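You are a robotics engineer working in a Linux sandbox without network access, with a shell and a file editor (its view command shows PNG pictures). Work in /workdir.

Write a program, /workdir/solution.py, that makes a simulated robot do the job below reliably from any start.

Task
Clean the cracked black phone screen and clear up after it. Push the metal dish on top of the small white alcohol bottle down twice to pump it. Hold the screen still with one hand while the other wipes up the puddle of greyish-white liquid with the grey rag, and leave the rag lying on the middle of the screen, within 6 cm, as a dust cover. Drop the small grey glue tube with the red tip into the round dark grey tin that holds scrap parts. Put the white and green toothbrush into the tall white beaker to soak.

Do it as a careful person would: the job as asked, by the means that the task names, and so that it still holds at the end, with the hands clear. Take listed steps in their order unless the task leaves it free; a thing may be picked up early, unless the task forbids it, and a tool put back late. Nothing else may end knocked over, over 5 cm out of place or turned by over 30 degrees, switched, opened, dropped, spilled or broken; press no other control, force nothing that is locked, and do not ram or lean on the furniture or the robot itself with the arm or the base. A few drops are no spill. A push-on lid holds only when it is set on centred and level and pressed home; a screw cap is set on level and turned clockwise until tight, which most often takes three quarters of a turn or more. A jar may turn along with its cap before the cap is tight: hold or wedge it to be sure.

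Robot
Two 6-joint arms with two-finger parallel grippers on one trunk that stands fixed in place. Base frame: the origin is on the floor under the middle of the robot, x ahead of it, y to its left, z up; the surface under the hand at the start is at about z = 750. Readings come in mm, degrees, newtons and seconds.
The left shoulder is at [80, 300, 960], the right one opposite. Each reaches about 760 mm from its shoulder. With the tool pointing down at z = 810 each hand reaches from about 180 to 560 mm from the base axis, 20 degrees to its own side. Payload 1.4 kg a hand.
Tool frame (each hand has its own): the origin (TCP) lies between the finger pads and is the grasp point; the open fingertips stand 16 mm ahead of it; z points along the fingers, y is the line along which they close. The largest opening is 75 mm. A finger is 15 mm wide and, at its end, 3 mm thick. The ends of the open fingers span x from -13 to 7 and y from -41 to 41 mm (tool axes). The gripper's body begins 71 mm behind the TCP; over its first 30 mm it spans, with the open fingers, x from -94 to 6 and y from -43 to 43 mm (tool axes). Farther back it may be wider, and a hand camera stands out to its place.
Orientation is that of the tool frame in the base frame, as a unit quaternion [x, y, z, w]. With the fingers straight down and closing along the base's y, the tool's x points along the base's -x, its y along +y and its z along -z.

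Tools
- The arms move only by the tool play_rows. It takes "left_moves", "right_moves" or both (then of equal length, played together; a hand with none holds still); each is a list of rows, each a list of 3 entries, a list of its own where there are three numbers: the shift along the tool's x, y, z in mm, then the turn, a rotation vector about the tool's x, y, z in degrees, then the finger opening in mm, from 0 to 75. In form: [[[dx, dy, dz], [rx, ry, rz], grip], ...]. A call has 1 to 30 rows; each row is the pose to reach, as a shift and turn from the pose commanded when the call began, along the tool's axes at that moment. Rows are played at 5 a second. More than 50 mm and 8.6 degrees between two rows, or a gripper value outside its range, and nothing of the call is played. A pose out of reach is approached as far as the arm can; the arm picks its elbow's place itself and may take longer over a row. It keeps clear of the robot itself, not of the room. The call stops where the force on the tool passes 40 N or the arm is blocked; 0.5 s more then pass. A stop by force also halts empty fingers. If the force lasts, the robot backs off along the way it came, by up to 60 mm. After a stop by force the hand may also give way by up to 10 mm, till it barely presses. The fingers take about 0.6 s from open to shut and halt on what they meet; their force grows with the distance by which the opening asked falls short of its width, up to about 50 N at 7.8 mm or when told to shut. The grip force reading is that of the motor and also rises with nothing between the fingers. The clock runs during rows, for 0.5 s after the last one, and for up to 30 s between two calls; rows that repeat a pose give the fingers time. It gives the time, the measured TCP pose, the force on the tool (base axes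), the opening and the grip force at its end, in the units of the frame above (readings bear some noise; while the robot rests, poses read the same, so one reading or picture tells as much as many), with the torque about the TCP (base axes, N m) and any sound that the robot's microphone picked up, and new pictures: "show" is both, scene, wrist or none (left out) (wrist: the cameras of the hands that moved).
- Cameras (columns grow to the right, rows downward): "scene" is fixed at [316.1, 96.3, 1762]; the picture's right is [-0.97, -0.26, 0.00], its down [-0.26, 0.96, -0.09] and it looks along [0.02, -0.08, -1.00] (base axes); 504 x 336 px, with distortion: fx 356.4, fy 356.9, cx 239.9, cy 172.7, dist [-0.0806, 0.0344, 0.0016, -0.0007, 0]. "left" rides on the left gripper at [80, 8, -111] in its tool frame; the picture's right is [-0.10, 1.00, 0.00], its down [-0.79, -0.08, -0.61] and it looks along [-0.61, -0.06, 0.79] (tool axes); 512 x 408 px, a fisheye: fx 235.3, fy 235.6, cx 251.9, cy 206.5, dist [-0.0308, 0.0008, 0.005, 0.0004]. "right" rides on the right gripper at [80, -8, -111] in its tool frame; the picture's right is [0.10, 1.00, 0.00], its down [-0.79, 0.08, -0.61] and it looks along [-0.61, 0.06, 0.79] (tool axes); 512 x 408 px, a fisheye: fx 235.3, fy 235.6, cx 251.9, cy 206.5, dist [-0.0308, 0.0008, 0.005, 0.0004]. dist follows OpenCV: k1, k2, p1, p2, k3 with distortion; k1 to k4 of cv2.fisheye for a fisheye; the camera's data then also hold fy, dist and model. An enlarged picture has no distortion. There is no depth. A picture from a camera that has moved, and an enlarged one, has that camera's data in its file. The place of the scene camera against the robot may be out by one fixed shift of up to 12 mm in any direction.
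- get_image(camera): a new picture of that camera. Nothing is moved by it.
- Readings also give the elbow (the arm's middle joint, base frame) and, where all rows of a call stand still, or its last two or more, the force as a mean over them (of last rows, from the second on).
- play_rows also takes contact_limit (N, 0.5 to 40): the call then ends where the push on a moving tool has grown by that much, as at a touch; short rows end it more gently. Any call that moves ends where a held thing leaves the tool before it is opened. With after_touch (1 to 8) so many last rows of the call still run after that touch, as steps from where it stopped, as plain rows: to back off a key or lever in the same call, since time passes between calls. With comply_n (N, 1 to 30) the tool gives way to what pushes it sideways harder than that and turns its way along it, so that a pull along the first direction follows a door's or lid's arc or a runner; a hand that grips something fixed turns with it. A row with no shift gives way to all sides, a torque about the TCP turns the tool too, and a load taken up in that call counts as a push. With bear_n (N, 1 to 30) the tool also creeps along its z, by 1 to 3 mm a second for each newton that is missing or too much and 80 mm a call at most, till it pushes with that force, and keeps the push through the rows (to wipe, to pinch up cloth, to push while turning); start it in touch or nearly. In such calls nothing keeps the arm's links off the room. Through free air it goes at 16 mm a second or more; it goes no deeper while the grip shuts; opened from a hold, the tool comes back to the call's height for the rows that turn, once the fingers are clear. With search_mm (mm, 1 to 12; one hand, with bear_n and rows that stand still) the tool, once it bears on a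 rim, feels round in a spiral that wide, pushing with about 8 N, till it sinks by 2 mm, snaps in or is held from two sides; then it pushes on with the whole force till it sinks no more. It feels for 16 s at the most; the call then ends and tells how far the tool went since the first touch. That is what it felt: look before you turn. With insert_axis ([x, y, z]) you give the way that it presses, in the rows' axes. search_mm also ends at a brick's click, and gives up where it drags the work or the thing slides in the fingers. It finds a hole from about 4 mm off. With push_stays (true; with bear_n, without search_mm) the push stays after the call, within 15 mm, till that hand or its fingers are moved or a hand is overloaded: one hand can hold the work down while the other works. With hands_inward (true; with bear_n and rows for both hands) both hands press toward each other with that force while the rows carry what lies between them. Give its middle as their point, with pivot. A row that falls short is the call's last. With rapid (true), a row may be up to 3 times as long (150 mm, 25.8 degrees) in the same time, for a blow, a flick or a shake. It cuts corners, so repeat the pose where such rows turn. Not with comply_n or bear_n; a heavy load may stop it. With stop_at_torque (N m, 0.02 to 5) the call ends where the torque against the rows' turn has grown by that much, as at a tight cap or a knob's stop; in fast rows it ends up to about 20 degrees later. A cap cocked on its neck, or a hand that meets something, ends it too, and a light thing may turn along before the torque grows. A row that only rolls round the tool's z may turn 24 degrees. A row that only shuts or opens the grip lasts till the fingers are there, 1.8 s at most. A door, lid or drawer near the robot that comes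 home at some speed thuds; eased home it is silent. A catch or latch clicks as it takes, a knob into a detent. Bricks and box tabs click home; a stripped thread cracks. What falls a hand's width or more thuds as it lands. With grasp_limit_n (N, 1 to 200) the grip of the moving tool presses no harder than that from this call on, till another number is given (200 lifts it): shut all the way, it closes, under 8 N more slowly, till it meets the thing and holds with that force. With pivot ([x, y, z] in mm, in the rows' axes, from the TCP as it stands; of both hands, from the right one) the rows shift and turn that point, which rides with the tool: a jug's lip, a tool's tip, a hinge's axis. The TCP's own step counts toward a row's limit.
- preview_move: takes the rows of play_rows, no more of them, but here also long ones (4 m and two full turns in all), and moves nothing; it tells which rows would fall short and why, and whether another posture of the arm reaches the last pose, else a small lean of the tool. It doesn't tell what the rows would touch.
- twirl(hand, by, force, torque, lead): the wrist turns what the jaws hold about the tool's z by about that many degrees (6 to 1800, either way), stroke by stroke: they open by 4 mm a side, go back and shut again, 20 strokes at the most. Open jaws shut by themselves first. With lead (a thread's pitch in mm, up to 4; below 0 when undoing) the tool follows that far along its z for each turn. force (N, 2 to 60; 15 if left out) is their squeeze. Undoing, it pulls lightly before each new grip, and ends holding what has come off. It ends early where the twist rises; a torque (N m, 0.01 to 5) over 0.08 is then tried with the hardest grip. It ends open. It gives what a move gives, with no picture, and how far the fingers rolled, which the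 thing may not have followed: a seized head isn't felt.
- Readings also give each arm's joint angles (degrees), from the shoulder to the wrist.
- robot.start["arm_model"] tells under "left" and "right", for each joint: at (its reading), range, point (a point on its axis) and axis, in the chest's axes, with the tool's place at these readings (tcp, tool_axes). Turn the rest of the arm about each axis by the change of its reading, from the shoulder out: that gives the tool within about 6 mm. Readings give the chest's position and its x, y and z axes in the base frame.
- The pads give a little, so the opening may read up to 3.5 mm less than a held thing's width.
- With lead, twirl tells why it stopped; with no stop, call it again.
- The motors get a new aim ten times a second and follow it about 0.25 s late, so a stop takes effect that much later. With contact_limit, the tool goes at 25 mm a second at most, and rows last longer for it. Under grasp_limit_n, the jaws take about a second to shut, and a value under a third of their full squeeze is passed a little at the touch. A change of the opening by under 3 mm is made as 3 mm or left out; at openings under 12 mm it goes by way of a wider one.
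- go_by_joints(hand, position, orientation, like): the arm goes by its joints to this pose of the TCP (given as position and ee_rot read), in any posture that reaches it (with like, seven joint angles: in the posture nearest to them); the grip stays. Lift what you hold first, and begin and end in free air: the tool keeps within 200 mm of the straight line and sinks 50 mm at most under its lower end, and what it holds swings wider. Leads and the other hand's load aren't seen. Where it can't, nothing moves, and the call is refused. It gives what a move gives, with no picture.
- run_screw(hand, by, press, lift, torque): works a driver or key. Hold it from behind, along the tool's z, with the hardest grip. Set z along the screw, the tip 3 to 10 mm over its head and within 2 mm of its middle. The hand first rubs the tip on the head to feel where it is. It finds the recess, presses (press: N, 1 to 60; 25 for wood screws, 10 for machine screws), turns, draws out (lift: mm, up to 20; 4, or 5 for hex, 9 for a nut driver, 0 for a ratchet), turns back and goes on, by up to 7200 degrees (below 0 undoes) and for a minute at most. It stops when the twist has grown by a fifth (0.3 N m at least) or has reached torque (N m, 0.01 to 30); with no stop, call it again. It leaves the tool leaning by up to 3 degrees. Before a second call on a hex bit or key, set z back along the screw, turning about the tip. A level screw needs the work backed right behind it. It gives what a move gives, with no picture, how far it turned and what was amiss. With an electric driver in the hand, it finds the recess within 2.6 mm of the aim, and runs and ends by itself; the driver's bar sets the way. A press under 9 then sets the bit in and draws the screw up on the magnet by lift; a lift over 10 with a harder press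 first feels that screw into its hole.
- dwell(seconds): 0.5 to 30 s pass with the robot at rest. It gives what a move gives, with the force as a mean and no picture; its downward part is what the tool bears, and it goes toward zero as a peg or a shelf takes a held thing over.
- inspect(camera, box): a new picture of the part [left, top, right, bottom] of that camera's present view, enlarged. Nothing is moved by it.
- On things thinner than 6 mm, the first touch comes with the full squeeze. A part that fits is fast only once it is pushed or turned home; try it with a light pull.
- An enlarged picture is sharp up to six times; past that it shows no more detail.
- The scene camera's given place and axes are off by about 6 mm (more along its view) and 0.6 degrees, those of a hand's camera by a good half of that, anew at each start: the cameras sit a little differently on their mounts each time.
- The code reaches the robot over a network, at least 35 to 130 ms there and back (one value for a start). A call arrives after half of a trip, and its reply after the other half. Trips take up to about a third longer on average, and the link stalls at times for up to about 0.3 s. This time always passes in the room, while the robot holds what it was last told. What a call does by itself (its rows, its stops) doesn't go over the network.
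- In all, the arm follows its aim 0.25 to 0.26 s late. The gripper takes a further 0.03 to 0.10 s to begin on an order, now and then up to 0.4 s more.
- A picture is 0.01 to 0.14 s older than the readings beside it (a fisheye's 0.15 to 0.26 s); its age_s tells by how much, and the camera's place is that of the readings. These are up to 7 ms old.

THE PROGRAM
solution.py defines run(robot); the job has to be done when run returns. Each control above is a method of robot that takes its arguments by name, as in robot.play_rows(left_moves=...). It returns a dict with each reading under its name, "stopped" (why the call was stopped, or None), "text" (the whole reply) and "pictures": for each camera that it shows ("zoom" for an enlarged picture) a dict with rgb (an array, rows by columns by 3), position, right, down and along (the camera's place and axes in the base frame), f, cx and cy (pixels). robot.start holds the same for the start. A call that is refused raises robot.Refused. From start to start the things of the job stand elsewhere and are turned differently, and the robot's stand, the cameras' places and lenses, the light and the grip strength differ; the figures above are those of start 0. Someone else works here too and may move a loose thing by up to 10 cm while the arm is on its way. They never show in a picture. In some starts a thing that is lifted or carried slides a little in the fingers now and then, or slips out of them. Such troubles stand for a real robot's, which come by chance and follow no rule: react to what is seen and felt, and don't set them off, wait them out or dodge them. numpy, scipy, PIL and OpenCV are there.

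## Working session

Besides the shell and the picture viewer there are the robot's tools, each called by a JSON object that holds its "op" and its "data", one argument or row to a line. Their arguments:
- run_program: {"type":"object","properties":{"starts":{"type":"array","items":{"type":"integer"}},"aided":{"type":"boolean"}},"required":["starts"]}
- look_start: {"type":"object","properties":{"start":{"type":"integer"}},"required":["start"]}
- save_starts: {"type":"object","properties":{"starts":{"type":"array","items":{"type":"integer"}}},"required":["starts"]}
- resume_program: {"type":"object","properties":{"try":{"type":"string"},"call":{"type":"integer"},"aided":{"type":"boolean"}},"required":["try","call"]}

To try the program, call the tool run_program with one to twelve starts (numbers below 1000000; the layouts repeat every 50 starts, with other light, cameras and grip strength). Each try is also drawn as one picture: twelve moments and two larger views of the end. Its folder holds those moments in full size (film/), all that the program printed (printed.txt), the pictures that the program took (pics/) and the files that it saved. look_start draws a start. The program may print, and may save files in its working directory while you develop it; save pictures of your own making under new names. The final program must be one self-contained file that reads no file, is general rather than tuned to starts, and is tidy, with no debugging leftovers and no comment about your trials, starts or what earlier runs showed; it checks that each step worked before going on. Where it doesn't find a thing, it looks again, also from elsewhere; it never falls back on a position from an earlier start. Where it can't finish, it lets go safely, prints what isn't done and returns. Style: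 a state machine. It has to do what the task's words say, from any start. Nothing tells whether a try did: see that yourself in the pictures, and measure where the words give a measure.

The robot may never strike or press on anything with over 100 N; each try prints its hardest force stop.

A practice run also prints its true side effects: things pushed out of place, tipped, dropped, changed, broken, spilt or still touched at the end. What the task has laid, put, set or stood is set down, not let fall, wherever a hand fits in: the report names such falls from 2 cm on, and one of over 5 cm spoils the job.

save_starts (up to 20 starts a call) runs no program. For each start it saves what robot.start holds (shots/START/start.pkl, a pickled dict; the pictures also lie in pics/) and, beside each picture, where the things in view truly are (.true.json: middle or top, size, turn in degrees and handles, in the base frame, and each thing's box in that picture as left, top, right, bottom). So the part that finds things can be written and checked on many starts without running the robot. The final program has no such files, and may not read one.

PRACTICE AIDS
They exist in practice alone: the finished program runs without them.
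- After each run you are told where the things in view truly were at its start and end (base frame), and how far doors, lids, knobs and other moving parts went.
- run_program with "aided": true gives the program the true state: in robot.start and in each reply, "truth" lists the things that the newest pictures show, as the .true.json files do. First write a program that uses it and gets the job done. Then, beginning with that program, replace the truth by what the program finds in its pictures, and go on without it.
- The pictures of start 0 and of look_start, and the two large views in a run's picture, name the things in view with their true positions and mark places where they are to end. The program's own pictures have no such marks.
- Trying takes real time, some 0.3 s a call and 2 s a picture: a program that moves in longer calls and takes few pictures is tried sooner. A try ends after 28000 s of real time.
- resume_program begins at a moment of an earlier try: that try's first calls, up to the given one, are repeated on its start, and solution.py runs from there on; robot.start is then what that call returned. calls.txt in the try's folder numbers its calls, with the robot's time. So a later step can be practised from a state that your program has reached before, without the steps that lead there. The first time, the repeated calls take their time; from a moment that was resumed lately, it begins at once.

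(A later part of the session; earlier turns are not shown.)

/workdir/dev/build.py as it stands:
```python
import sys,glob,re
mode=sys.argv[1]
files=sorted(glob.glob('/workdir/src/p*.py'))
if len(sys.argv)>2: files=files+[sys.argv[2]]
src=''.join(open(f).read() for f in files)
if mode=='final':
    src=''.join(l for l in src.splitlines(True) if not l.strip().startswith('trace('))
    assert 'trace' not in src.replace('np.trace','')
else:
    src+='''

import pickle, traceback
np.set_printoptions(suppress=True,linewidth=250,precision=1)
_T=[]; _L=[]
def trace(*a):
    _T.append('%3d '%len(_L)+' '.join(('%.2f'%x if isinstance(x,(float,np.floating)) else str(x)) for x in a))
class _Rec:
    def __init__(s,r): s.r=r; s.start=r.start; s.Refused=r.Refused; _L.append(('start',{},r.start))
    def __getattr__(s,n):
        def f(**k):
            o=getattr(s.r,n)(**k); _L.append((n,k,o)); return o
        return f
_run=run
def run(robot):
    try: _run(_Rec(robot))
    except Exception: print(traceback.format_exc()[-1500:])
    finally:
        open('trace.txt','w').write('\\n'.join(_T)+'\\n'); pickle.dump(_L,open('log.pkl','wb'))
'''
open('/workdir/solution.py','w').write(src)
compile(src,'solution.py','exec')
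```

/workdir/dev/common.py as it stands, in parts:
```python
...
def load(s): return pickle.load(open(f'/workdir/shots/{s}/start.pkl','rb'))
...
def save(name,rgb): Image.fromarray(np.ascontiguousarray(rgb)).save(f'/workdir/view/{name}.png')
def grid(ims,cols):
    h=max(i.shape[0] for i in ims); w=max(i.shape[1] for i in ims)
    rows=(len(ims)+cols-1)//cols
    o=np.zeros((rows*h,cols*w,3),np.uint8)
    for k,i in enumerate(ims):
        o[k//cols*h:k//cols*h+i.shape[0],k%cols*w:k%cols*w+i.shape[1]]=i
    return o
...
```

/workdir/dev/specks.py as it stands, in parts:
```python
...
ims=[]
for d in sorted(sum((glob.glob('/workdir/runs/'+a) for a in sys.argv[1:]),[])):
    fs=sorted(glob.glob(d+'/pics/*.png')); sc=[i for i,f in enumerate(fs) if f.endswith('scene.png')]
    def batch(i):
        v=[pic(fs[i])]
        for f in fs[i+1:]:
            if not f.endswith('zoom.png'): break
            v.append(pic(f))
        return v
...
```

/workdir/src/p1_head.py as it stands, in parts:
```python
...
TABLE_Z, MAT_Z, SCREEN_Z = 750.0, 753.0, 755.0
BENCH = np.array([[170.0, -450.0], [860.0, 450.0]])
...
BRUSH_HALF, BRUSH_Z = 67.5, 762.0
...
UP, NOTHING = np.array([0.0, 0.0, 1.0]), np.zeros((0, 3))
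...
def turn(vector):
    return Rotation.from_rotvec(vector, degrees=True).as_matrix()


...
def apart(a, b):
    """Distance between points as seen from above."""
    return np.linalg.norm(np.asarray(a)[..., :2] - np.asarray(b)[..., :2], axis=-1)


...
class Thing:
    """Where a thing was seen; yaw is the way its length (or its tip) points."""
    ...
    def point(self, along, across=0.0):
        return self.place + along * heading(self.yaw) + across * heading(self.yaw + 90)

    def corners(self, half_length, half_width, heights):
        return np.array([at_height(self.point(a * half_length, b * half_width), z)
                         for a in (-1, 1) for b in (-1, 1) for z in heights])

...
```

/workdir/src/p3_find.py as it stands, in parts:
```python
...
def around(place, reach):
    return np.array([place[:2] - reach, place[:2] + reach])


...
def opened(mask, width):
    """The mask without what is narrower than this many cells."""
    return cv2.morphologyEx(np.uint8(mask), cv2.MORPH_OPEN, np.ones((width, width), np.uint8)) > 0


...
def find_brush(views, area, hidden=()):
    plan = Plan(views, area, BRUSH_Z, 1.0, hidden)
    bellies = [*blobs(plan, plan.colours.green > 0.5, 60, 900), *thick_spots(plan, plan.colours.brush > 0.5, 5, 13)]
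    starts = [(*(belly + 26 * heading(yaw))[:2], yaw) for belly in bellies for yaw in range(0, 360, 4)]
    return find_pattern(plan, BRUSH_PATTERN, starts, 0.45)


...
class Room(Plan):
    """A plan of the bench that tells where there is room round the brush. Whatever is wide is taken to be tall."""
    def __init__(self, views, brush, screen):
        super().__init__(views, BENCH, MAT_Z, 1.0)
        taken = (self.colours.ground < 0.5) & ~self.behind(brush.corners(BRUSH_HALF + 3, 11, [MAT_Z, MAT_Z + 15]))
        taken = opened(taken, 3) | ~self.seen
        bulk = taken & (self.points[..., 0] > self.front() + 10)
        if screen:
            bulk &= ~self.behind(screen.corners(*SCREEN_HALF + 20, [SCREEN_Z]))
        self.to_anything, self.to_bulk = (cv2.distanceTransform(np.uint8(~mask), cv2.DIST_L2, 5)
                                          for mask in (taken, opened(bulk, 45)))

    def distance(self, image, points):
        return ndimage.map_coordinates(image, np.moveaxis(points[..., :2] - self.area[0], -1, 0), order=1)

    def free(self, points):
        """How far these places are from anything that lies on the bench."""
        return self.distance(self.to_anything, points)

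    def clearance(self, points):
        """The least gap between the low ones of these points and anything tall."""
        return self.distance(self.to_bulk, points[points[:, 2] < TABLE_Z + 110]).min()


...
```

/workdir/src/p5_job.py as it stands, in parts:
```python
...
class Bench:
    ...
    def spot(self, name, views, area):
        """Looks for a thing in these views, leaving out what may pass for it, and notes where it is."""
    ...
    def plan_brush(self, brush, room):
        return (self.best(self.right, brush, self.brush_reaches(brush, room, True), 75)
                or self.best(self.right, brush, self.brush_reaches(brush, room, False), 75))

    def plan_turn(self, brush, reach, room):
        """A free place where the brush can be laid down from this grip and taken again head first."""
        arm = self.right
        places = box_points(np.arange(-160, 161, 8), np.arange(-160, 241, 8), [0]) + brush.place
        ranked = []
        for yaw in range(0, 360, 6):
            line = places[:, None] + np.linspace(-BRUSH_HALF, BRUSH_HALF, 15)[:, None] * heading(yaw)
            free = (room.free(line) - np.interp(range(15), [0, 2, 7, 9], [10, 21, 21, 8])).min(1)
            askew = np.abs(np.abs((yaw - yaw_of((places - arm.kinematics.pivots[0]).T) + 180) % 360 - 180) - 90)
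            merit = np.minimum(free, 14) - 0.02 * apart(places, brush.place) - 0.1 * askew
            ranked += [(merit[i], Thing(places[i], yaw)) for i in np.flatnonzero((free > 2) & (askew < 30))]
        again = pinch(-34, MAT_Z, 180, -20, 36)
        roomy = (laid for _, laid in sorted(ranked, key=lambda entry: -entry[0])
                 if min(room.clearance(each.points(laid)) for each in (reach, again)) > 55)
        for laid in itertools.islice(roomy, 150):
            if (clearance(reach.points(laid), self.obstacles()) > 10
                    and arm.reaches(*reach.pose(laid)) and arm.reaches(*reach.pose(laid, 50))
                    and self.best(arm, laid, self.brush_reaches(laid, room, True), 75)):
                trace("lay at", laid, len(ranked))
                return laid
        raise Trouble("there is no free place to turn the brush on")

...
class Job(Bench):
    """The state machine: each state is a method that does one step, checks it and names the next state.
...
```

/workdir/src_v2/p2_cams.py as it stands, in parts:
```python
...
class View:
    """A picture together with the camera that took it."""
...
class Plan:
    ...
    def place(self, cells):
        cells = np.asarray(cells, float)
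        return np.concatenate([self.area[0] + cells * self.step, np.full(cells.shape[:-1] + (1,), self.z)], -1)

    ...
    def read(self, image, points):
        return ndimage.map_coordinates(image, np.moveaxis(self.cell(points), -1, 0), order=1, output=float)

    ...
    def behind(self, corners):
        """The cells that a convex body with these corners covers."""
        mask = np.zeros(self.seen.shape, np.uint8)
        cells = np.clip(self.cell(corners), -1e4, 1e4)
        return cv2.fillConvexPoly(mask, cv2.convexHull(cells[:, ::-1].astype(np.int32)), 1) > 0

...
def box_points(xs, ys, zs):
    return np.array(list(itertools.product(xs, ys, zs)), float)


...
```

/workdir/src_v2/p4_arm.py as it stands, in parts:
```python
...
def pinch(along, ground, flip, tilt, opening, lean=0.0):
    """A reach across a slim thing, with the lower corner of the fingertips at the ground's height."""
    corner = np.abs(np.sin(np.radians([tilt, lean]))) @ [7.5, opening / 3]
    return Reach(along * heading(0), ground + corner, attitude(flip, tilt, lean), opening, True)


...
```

View /workdir/view/g1.png

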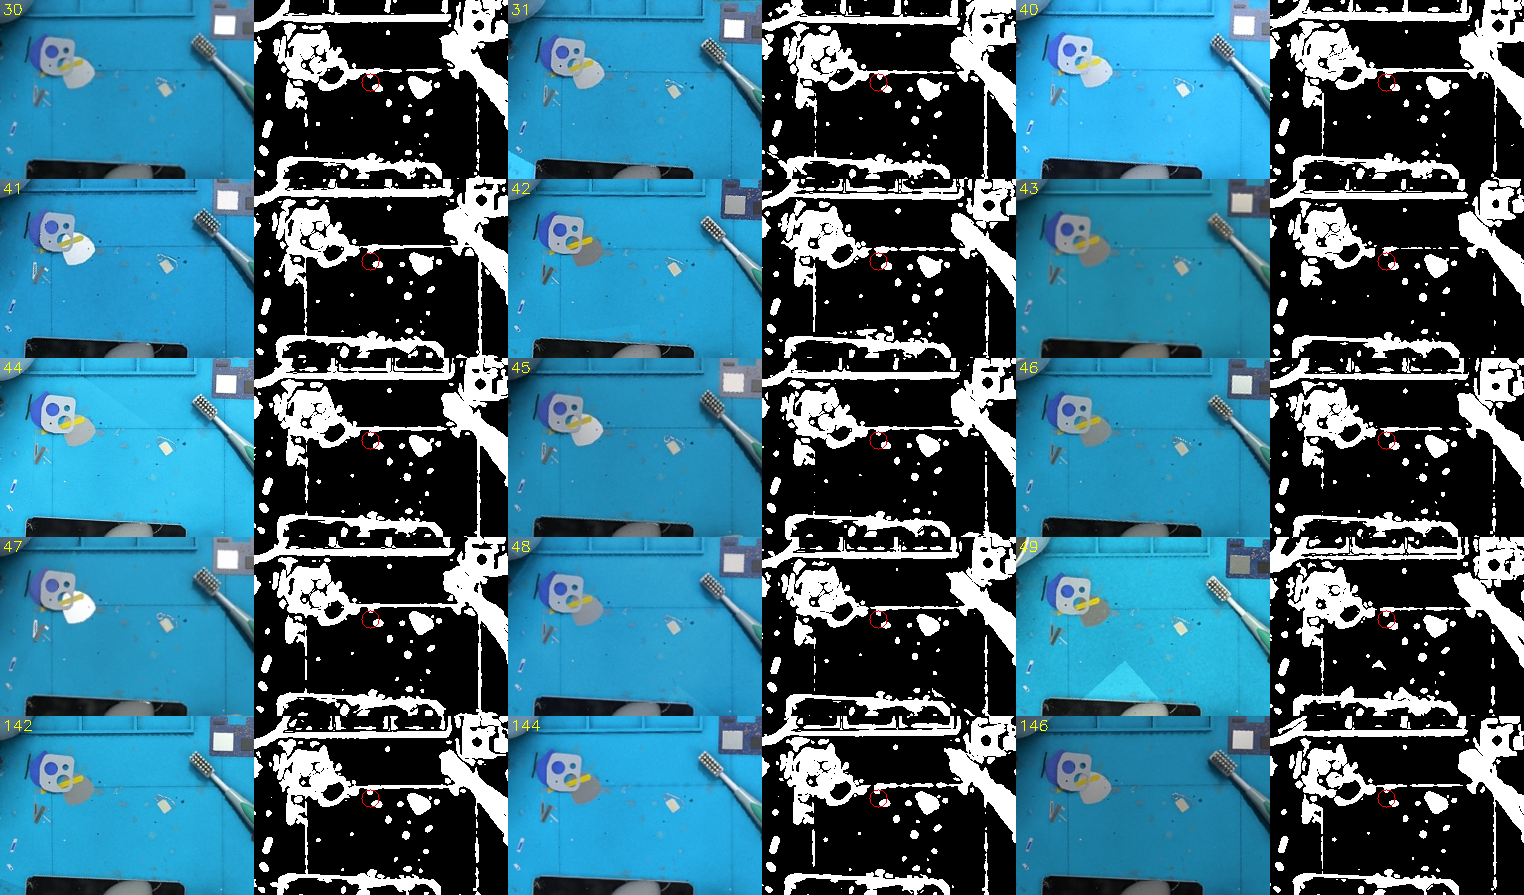

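```bash
cd /workdir; cp -r src src_v3; python3 - <<'EOF'
def sub(f,a,b):
    s=open(f).read(); assert s.count(a)==1,(f,a); open(f,'w').write(s.replace(a,b))
f='src/p3_find.py'
sub(f,'''        taken = (self.colours.ground < 0.5) & ~self.behind(brush.corners(BRUSH_HALF + 3, 11, [MAT_Z, MAT_Z + 15]))
        taken = opened(taken, 3) | ~self.seen
''','''        other = ~self.behind(brush.corners(BRUSH_HALF + 3, 11, [MAT_Z, MAT_Z + 15]))
        taken = opened((self.colours.ground < 0.5) & other, 3) | ~self.seen
        red = np.ascontiguousarray(self.rgb[..., 0])
        specks = (cv2.GaussianBlur(np.float32(red) - cv2.medianBlur(red, 21), (0, 0), 1.2) > 9) & other
''')
sub(f,'''        self.to_anything, self.to_bulk = (cv2.distanceTransform(np.uint8(~mask), cv2.DIST_L2, 5)
                                          for mask in (taken, opened(bulk, 45)))
''','''        self.to_anything, self.to_speck, self.to_bulk = (cv2.distanceTransform(np.uint8(~mask), cv2.DIST_L2, 5)
                                                         for mask in (taken, specks, opened(bulk, 45)))
''')
sub(f,'''    def clearance(self, points):
        """The least gap between the low ones''','''    def bare(self, points):
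        """How far these places are from any pale speck, which may be a loose chip."""
        return self.distance(self.to_speck, points)

    def clearance(self, points):
        """The least gap between the low ones''')
f='src/p5_job.py'
sub(f,'''        """A free place where the brush can be laid down from this grip and taken again head first."""
        arm = self.right
        places = box_points(np.arange(-160, 161, 8), np.arange(-160, 241, 8), [0]) + brush.place
''','''        """A free place where the brush can be laid down from this grip and taken again head first, if possible
        with no speck under the fingertips."""
        arm, again = self.right, pinch(-34, MAT_Z, 180, -20, 36)
        places = box_points(np.arange(-160, 161, 8), np.arange(-160, 241, 8), [0]) + brush.place
        tips = box_points([-8, -3, 3, 8], [-20, -14, -8, 8, 14, 20], [0])
''')
sub(f,'''            merit = np.minimum(free, 14) - 0.02 * apart(places, brush.place) - 0.1 * askew
''','''            merit = np.minimum(free, 14) - 0.02 * apart(places, brush.place) - 0.1 * askew
            for grip, weight in ((reach, 0.4), (again, 1.0)):
                bare = room.bare(places[:, None] + (tips + grip.offset) @ turn(yaw * UP).T).min(1)
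                merit += weight * np.minimum(bare, 7)
''')
sub(f,'''        again = pinch(-34, MAT_Z, 180, -20, 36)
        roomy''','''        roomy''')
EOF
cd dev; cat > turntest.py <<'EOF'
from lib import *
import lib,sys,time
lib.trace=lambda *a:None
old={'trace':lambda *a:None}
for f in sorted(glob.glob('/workdir/src_v3/p*.py')): exec(compile(open(f).read(),f,'exec'),old)
def pic(f):
    d=json.load(open(f[:-4]+'.json')); d['rgb']=np.array(Image.open(f).convert('RGB')); return View(d)
class R: start=pickle.load(open('/workdir/shots/0/start.pkl','rb')); Refused=Exception
jobs=[old['Job'](R),Job(R)]
ims=[]
for d in sorted(sum((glob.glob('/workdir/runs/'+a) for a in sys.argv[1:]),[])):
    fs=sorted(glob.glob(d+'/pics/*.png')); sc=[i for i,f in enumerate(fs) if f.endswith('scene.png')]
    def batch(i):
        v=[pic(fs[i])]
        for f in fs[i+1:]:
            if not f.endswith('zoom.png'): break
            v.append(pic(f))
        return v
    v=batch(sc[1]); j=jobs[1]; j.things={}
    for n in ('screen','beaker','dish','tin','brush'): j.spot(n,v,BENCH)
    if 'brush' not in j.things: print(d,'no brush'); continue
    s=j.things['screen']; j.things['rag']=Thing(s.place); jobs[0].things=j.things
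    for i in sc[2:]:
        w=batch(i); b=find_brush(w,around(j.things['brush'].place,100))
        if b is None or apart(b.place,j.things['brush'].place)>8: break
        v=w
    brush=j.things['brush']; room=Room(v,brush,s); reach=j.plan_brush(brush,room)
    if reach is None: print(d,'no reach'); continue
    if min(reach.axes[0,0],reach.axes[0,2])>0.1: print(d[-8:],'head first'); continue
    im=room.rgb.copy(); im[room.to_speck==0]=(255,255,255); out=[d[-8:],'brush',(brush.place-s.place)[:2].round(),round(brush.yaw),'grip',reach.offset[0]]
    for job,col in zip(jobs,((255,0,0),(255,255,0))):
        t=time.time()
        try: laid=job.plan_turn(brush,reach,room)
        except Exception as e: out.append(str(e)); continue
        c=lambda p:tuple(int(x) for x in (p[:2]-room.area[0])[::-1])
        cv2.line(im,c(laid.point(-67)),c(laid.point(67)),col,1)
        P=[laid.point(-34+a,b) for a,b in((-8,-20),(8,-20),(8,20),(-8,20))]
        cv2.polylines(im,[np.array([c(p) for p in P])],True,col,1)
        tips=lambda o:np.array([laid.point(o+a,b) for a in(-8,-3,3,8) for b in(-20,-14,-8,8,14,20)])
        line=np.array([laid.point(a) for a in np.linspace(-67.5,67.5,15)])
        out+=['|',(laid.place-s.place)[:2].round(),laid.yaw,'bare %.0f %.0f free %.0f t%.1f'%(room.bare(tips(reach.offset[0])).min(),room.bare(tips(-34)).min(),(room.free(line)-np.interp(range(15),[0,2,7,9],[10,21,21,8])).min(),time.time()-t)]
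    print(*out)
    o=(s.place[:2]-room.area[0]).astype(int); a=im[o[0]-30:o[0]+220,o[1]-190:o[1]+190][::-1,::-1].copy()
    cv2.putText(a,d.split('start')[-1],(2,14),0,.5,(0,0,0),2); ims.append(a)
save('g1',grid(ims[:20],4))
EOF
time python3 turntest.py '036_*' '032_*' '025_*'
```

```text
_start30 brush [ 111. -137.] 47 grip 0.0 | [ -17. -201.] 270 bare 20 40 free 14 t0.2 | [ -17. -201.] 270 bare 20 40 free 14 t0.7
_start31 brush [ 108. -137.] 46 grip 0.0 | [ -12. -185.] 258 bare 18 27 free 15 t0.2 | [ -12. -185.] 258 bare 18 27 free 15 t0.7
_start32 brush [ 113. -138.] 46 grip -6.0 | [ -15. -202.] 264 bare 15 19 free 15 t0.2 | [ -15. -202.] 264 bare 15 19 free 15 t0.6
_start33 brush [ 112. -137.] 46 grip 0.0 | [ -16. -201.] 264 bare 23 35 free 14 t0.2 | [ -16. -201.] 264 bare 23 35 free 14 t0.6
_start34 brush [ 113. -141.] 45 grip 0.0 | [ -15. -205.] 270 bare 20 37 free 13 t0.3 | [ -15. -205.] 270 bare 20 37 free 13 t0.7
_start35 brush [ 112. -138.] 46 grip -6.0 | [ -16. -202.] 264 bare 23 35 free 15 t0.2 | [ -16. -202.] 264 bare 23 35 free 15 t0.7
_start36 brush [ 110. -138.] 45 grip 0.0 | [ -18. -202.] 270 bare 23 40 free 14 t0.2 | [ -18. -202.] 270 bare 23 40 free 14 t0.7
_start37 brush [ 112. -139.] 46 grip 0.0 | [ 80. -35.] 270 bare 1 13 free 15 t0.2 | [ -16. -171.] 270 bare 38 22 free 11 t0.7
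_start38 brush [ 110. -138.] 46 grip 0.0 | [ -18. -202.] 270 bare 23 40 free 14 t0.2 | [ -18. -202.] 270 bare 23 40 free 14 t0.7
_start39 brush [ 111. -138.] 46 grip 0.0 | [ -17. -202.] 264 bare 18 36 free 15 t0.2 | [ -17. -202.] 264 bare 18 36 free 15 t0.7
_start40 brush [ 110. -139.] 45 grip -6.0 | [ -18. -203.] 264 bare 14 17 free 14 t0.2 | [ -18. -203.] 264 bare 14 17 free 14 t0.7
_start41 brush [ 113. -140.] 47 grip -6.0 | [ -15. -204.] 264 bare 14 18 free 15 t0.2 | [ -15. -204.] 264 bare 14 18 free 15 t0.7
_start42 brush [ 111. -140.] 44 grip 0.0 | [ 71. -60.] 96 bare 0 9 free 12 t0.2 | [79. 28.] 108 bare 6 11 free 11 t0.6
_start43 brush [ 112. -138.] 45 grip 0.0 | [ -16. -202.] 264 bare 21 35 free 16 t0.2 | [ -16. -202.] 264 bare 21 35 free 16 t0.7
_start44 brush [ 110. -138.] 45 grip 0.0 | [ 78. -34.] 270 bare 2 14 free 15 t0.2 | [ -18. -170.] 264 bare 38 21 free 13 t0.7
_start45 brush [ 111. -138.] 46 grip 0.0 | [ -17. -194.] 270 bare 23 40 free 14 t0.2 | [ -17. -194.] 270 bare 23 40 free 14 t0.6
_start46 brush [ 110. -137.] 45 grip 0.0 | [ -18. -201.] 264 bare 21 36 free 14 t0.2 | [ -18. -201.] 264 bare 21 36 free 14 t0.7
_start47 brush [ 113. -139.] 46 grip -6.0 | [ -15. -203.] 264 bare 21 35 free 15 t0.2 | [ -15. -203.] 264 bare 21 35 free 15 t0.7
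_start48 brush [ 111. -138.] 46 grip 0.0 | [ -17. -202.] 270 bare 22 40 free 14 t0.2 | [ -17. -202.] 270 bare 22 40 free 14 t0.7
_start49 brush [ 111. -137.] 45 grip 0.0 | [ -17. -201.] 264 bare 13 15 free 13 t0.2 | [ -17. -201.] 264 bare 13 15 free 13 t0.7
start142 brush [ 111. -136.] 46 grip 0.0 | [111. -24.] 306 bare 0 7 free 7 t0.2 | [111. -24.] 306 bare 0 7 free 7 t0.6
start144 brush [ 113. -138.] 46 grip 0.0 | [ 73. -42.] 270 bare 0 7 free 14 t0.2 | [ 73. -42.] 270 bare 0 7 free 14 t0.7
start146 brush [ 114. -136.] 47 grip -6.0 | [ -14. -200.] 264 bare 24 35 free 15 t0.2 | [ -14. -200.] 264 bare 24 35 free 15 t0.7
real	2m37.016s
user	2m29.526s
sys	0m5.280s
```

View /workdir/view/g1.png

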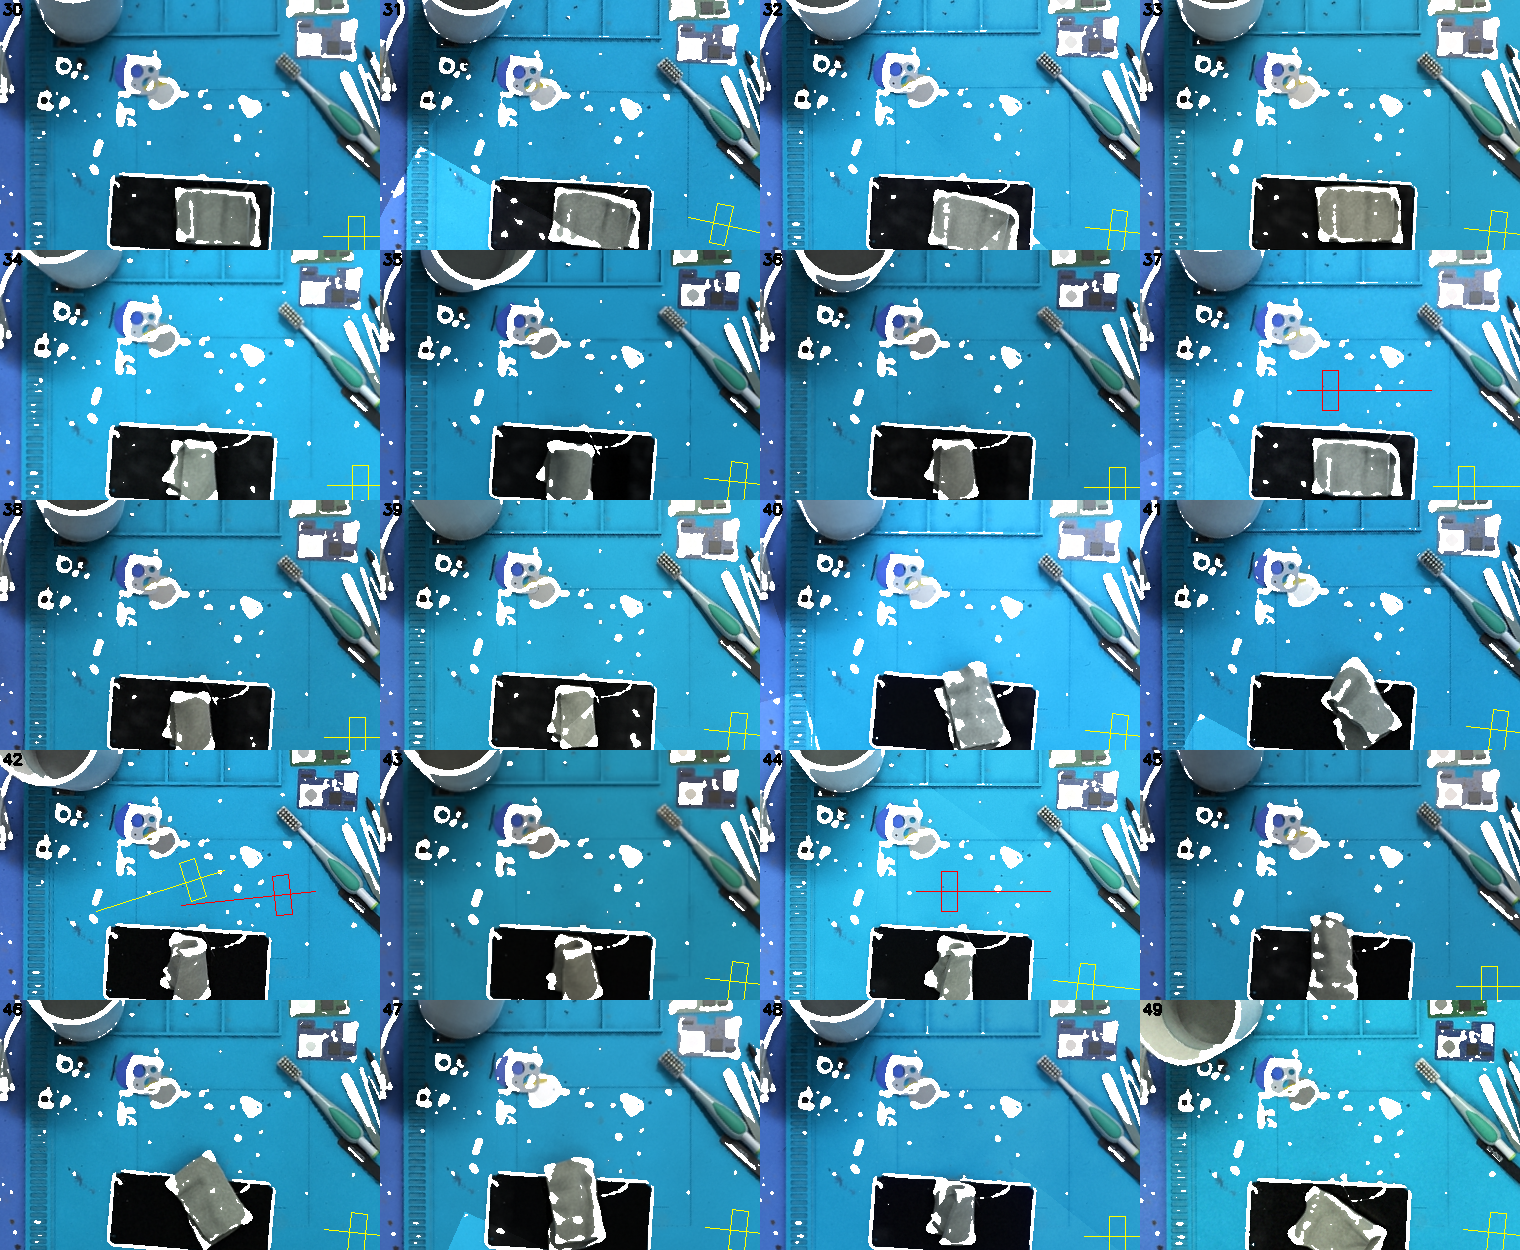

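```bash
cd /workdir; python3 - <<'EOF'
def sub(f,a,b):
    s=open(f).read(); assert s.count(a)==1,(f,a); open(f,'w').write(s.replace(a,b))
f='src/p5_job.py'
sub(f,'''            for grip, weight in ((reach, 0.4), (again, 1.0)):
                bare = room.bare(places[:, None] + (tips + grip.offset) @ turn(yaw * UP).T).min(1)
                merit += weight * np.minimum(bare, 7)
''','''            merit += 1.5 * np.minimum(room.bare(places[:, None] + tips @ turn(yaw * UP).T).min(1), 7)
''')
sub(f,'''        tips = box_points([-8, -3, 3, 8], [-20, -14, -8, 8, 14, 20], [0])
''','''        swept = box_points([-8, -3, 3, 8], [-20, -14, -8, 8, 14, 20], [0])
        tips = np.r_[swept + reach.offset, swept + again.offset]
''')
EOF
cd dev; sed -i 's/itertools.islice(roomy, 150)/itertools.islice(roomy, 150)/' ../src/p5_job.py
(python3 turntest.py '036_start14[24]' '032_start4[24]' '025_start37' '032_start40'); grep -n "def plan_turn" -A26 ../src/p5_job.py
```

```text
_start37 brush [ 112. -139.] 46 grip 0.0 | [ 80. -35.] 270 bare 1 13 free 15 t0.2 | [ -16. -171.] 270 bare 38 22 free 11 t0.5
_start40 brush [ 110. -139.] 45 grip -6.0 | [ -18. -203.] 264 bare 14 17 free 14 t0.1 | [ -18. -203.] 264 bare 14 17 free 14 t0.5
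_start42 brush [ 111. -140.] 44 grip 0.0 | [ 71. -60.] 96 bare 0 9 free 12 t0.2 | [79. 28.] 108 bare 6 11 free 11 t0.5
_start44 brush [ 110. -138.] 45 grip 0.0 | [ 78. -34.] 270 bare 2 14 free 15 t0.2 | [ -18. -170.] 264 bare 38 21 free 13 t0.6
start142 brush [ 111. -136.] 46 grip 0.0 | [111. -24.] 306 bare 0 7 free 7 t0.3 | [79. 32.] 114 bare 6 5 free 6 t0.7
start144 brush [ 113. -138.] 46 grip 0.0 | [ 73. -42.] 270 bare 0 7 free 14 t0.2 | [73. 22.] 108 bare 7 7 free 9 t0.6
304:    def plan_turn(self, brush, reach, room):
305-        """A free place where the brush can be laid down from this grip and taken again head first, if possible
306-        with no speck under the fingertips."""
307-        arm, again = self.right, pinch(-34, MAT_Z, 180, -20, 36)
308-        places = box_points(np.arange(-160, 161, 8), np.arange(-160, 241, 8), [0]) + brush.place
309-        swept = box_points([-8, -3, 3, 8], [-20, -14, -8, 8, 14, 20], [0])
310-        tips = np.r_[swept + reach.offset, swept + again.offset]
311-        ranked = []
312-        for yaw in range(0, 360, 6):
313-            line = places[:, None] + np.linspace(-BRUSH_HALF, BRUSH_HALF, 15)[:, None] * heading(yaw)
314-            free = (room.free(line) - np.interp(range(15), [0, 2, 7, 9], [10, 21, 21, 8])).min(1)
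315-            askew = np.abs(np.abs((yaw - yaw_of((places - arm.kinematics.pivots[0]).T) + 180) % 360 - 180) - 90)
316-            merit = np.minimum(free, 14) - 0.02 * apart(places, brush.place) - 0.1 * askew
317-            merit += 1.5 * np.minimum(room.bare(places[:, None] + tips @ turn(yaw * UP).T).min(1), 7)
318-            ranked += [(merit[i], Thing(places[i], yaw)) for i in np.flatnonzero((free > 2) & (askew < 30))]
319-        roomy = (laid for _, laid in sorted(ranked, key=lambda entry: -entry[0])
320-                 if min(room.clearance(each.points(laid)) for each in (reach, again)) > 55)
321-        for laid in itertools.islice(roomy, 150):
322-            if (clearance(reach.points(laid), self.obstacles()) > 10
323-                    and arm.reaches(*reach.pose(laid)) and arm.reaches(*reach.pose(laid, 50))
324-                    and self.best(arm, laid, self.brush_reaches(laid, room, True), 75)):
325-                trace("lay at", laid, len(ranked))
326-                return laid
327-        raise Trouble("there is no free place to turn the brush on")
328-
329-    def plan_soak(self, beaker):
330-        """The held brush stands steeply on its head in the beaker, leaning away from the hand."""
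```

View /workdir/view/g1.png

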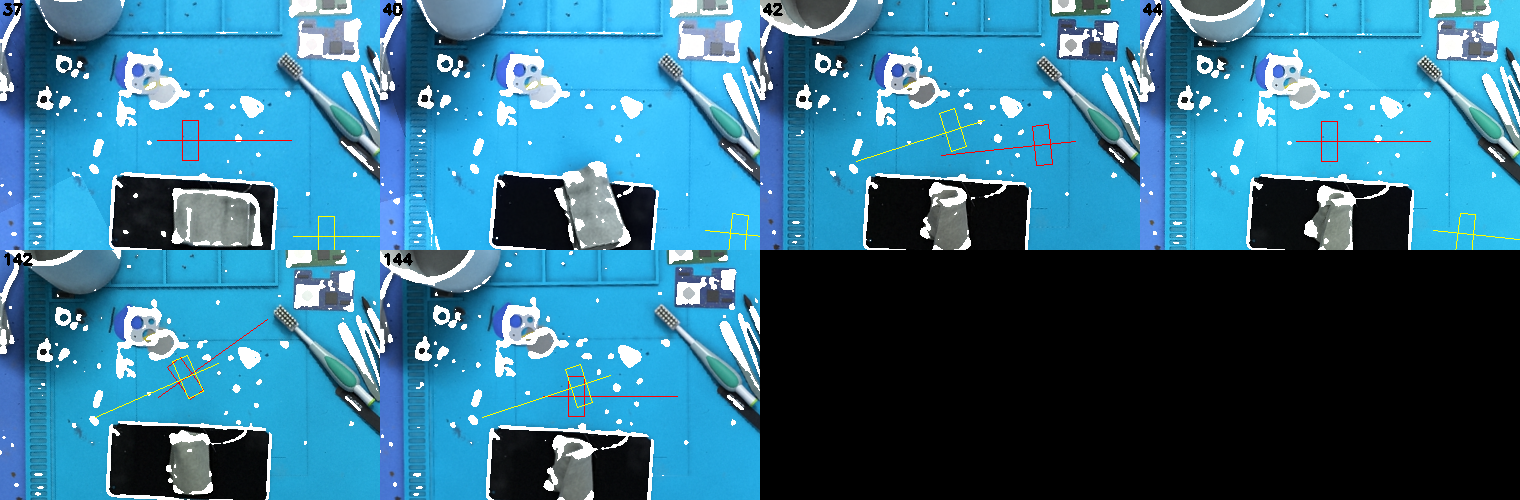

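```bash
cd /workdir; python3 - <<'EOF'
def sub(f,a,b):
    s=open(f).read(); assert s.count(a)==1,(f,a); open(f,'w').write(s.replace(a,b))
f='src/p5_job.py'
sub(f,'''        with no speck under the fingertips."""''','''        with no speck under its head or the fingertips."""''')
sub(f,'''        tips = np.r_[swept + reach.offset, swept + again.offset]
''','''        touched = np.r_[swept + reach.offset, swept + again.offset, box_points([48, 58, BRUSH_HALF], [-5, 5], [0])]
''')
sub(f,'places[:, None] + tips @ turn','places[:, None] + touched @ turn')
EOF
cd dev; nproc; sed "s/save('g1'/save('g2'/" turntest.py > turntest2.py; sed "s/save('g1'/save('g3'/" turntest.py > turntest3.py
(python3 turntest.py '036_start14[24]' '032_start4[24]' '025_start37' '032_start40' > t1.txt 2>&1 &
python3 turntest2.py '01[6-8]_*' > t2.txt 2>&1 &
timeout 200 python3 turntest3.py '019_*' '020_*' '02[234]_*' > t3.txt 2>&1 &
sleep 150); cat t1.txt; echo; cat t2.txt; echo; cat t3.txt
```

```text
2
_start37 brush [ 112. -139.] 46 grip 0.0 | [ 80. -35.] 270 bare 1 13 free 15 t0.2 | [ -16. -171.] 270 bare 38 22 free 11 t0.7
_start40 brush [ 110. -139.] 45 grip -6.0 | [ -18. -203.] 264 bare 14 17 free 14 t0.2 | [ -18. -203.] 264 bare 14 17 free 14 t0.7
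_start42 brush [ 111. -140.] 44 grip 0.0 | [ 71. -60.] 96 bare 0 9 free 12 t0.2 | [ -17. -156.] 282 bare 33 28 free 4 t0.7
_start44 brush [ 110. -138.] 45 grip 0.0 | [ 78. -34.] 270 bare 2 14 free 15 t0.2 | [ -18. -170.] 264 bare 38 21 free 13 t0.7
start142 brush [ 111. -136.] 46 grip 0.0 | [111. -24.] 306 bare 0 7 free 7 t0.5 | [79. 24.] 114 bare 7 6 free 5 t1.1
start144 brush [ 113. -138.] 46 grip 0.0 | [ 73. -42.] 270 bare 0 7 free 14 t0.4 | [73. 22.] 108 bare 7 7 free 9 t0.8

_start22 brush [ 111. -137.] 46 grip -6.0 | [ -17. -201.] 264 bare 22 36 free 15 t0.2 | [ -17. -201.] 264 bare 22 36 free 15 t0.7
6_start5 brush [ 110. -137.] 45 grip 0.0 | [70. 31.] 108 bare 1 15 free 13 t0.6 | [70. 15.] 108 bare 10 6 free 6 t0.9
_start56 brush [ 109. -139.] 45 grip 0.0 | [ -19. -171.] 264 bare 35 21 free 15 t0.2 | [ -19. -171.] 264 bare 35 21 free 15 t1.0
_start58 brush [ 112. -140.] 45 grip 0.0 | [ 72. -60.] 96 bare 0 10 free 12 t0.5 | [72. 12.] 102 bare 11 6 free 10 t1.4
_start66 brush [ 113. -139.] 45 grip 0.0 | [113. -27.] 306 bare 0 9 free 8 t0.5 | [ -23. -227.] 270 bare 7 31 free 8 t1.1
_start67 brush [ 113. -138.] 47 grip -6.0 | [ -15. -202.] 264 bare 19 17 free 15 t0.2 | [ -15. -202.] 264 bare 19 17 free 15 t0.7
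_start66 brush [ 113. -139.] 45 grip 0.0 | [113. -27.] 306 bare 0 8 free 8 t0.3 | [ -15. -219.] 270 bare 8 29 free 4 t0.7
Traceback (most recent call last):
  File "/workdir/dev/turntest2.py", line 19, in <module>
    v=batch(sc[1]); j=jobs[1]; j.things={}
            ~~^^^
IndexError: list index out of range
```

View /workdir/view/g1.png

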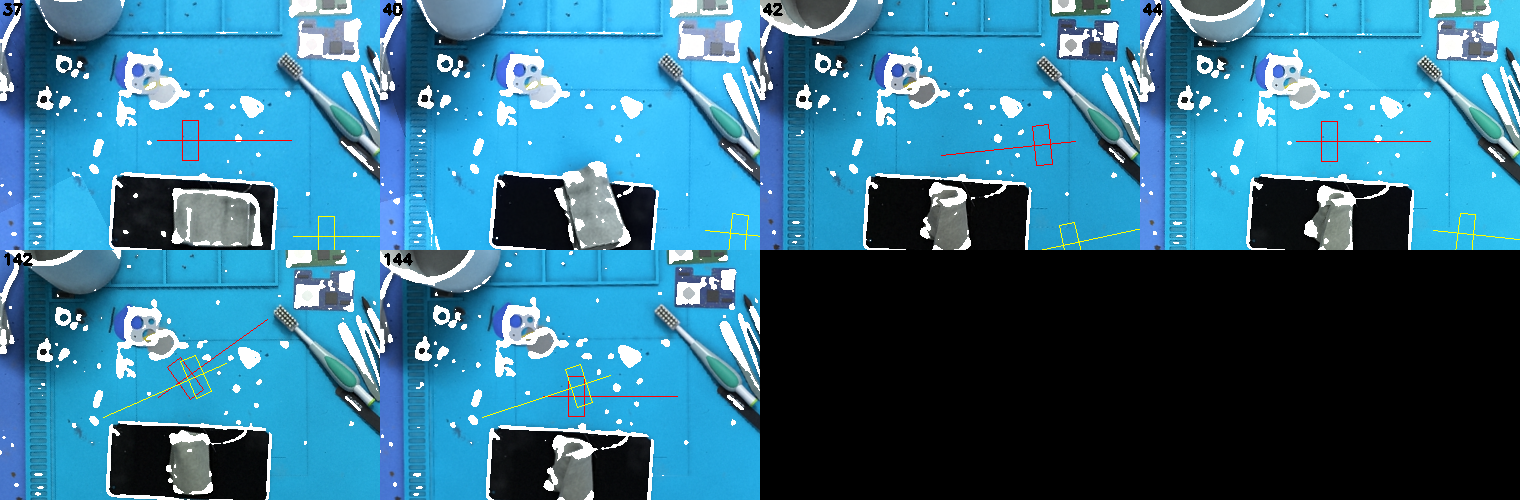

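```bash
cd /workdir/dev; pkill -f turntest; cat t3.txt | cut -c1-170; python3 build.py final; cp ../solution.py ../final_v4.py; diff ../final_v3.py ../final_v4.py; awk 'length>120' ../solution.py; ls ../runs | sed 's/.*start//' | sort -un | tr '\n' ' '
```

```text
626,627c626,629
<         taken = (self.colours.ground < 0.5) & ~self.behind(brush.corners(BRUSH_HALF + 3, 11, [MAT_Z, MAT_Z + 15]))
<         taken = opened(taken, 3) | ~self.seen
---
>         other = ~self.behind(brush.corners(BRUSH_HALF + 3, 11, [MAT_Z, MAT_Z + 15]))
>         taken = opened((self.colours.ground < 0.5) & other, 3) | ~self.seen
>         red = np.ascontiguousarray(self.rgb[..., 0])
>         specks = (cv2.GaussianBlur(np.float32(red) - cv2.medianBlur(red, 21), (0, 0), 1.2) > 9) & other
631,632c633,634
<         self.to_anything, self.to_bulk = (cv2.distanceTransform(np.uint8(~mask), cv2.DIST_L2, 5)
<                                           for mask in (taken, opened(bulk, 45)))
---
>         self.to_anything, self.to_speck, self.to_bulk = (cv2.distanceTransform(np.uint8(~mask), cv2.DIST_L2, 5)
>                                                          for mask in (taken, specks, opened(bulk, 45)))
640a643,646
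>     def bare(self, points):
>         """How far these places are from any pale speck, which may be a loose chip."""
>         return self.distance(self.to_speck, points)
> 
1249,1250c1255,1257
<         """A free place where the brush can be laid down from this grip and taken again head first."""
<         arm = self.right
---
>         """A free place where the brush can be laid down from this grip and taken again head first, if possible
>         with no speck under its head or the fingertips."""
>         arm, again = self.right, pinch(-34, MAT_Z, 180, -20, 36)
1251a1259,1260
>         swept = box_points([-8, -3, 3, 8], [-20, -14, -8, 8, 14, 20], [0])
>         touched = np.r_[swept + reach.offset, swept + again.offset, box_points([48, 58, BRUSH_HALF], [-5, 5], [0])]
1257a1267
>             merit += 1.5 * np.minimum(room.bare(places[:, None] + touched @ turn(yaw * UP).T).min(1), 7)
1259d1268
<         again = pinch(-34, MAT_Z, 180, -20, 36)
0 1 2 3 4 5 6 7 8 9 10 11 12 13 14 15 16 17 18 19 20 21 22 23 24 25 26 27 28 29 30 31 32 33 34 35 36 37 38 39 40 41 42 43 44 45 46 47 48 49 51 55 56 57 58 59 61 62 64 66 67 69 73 77 79 129 142 144 146 
```

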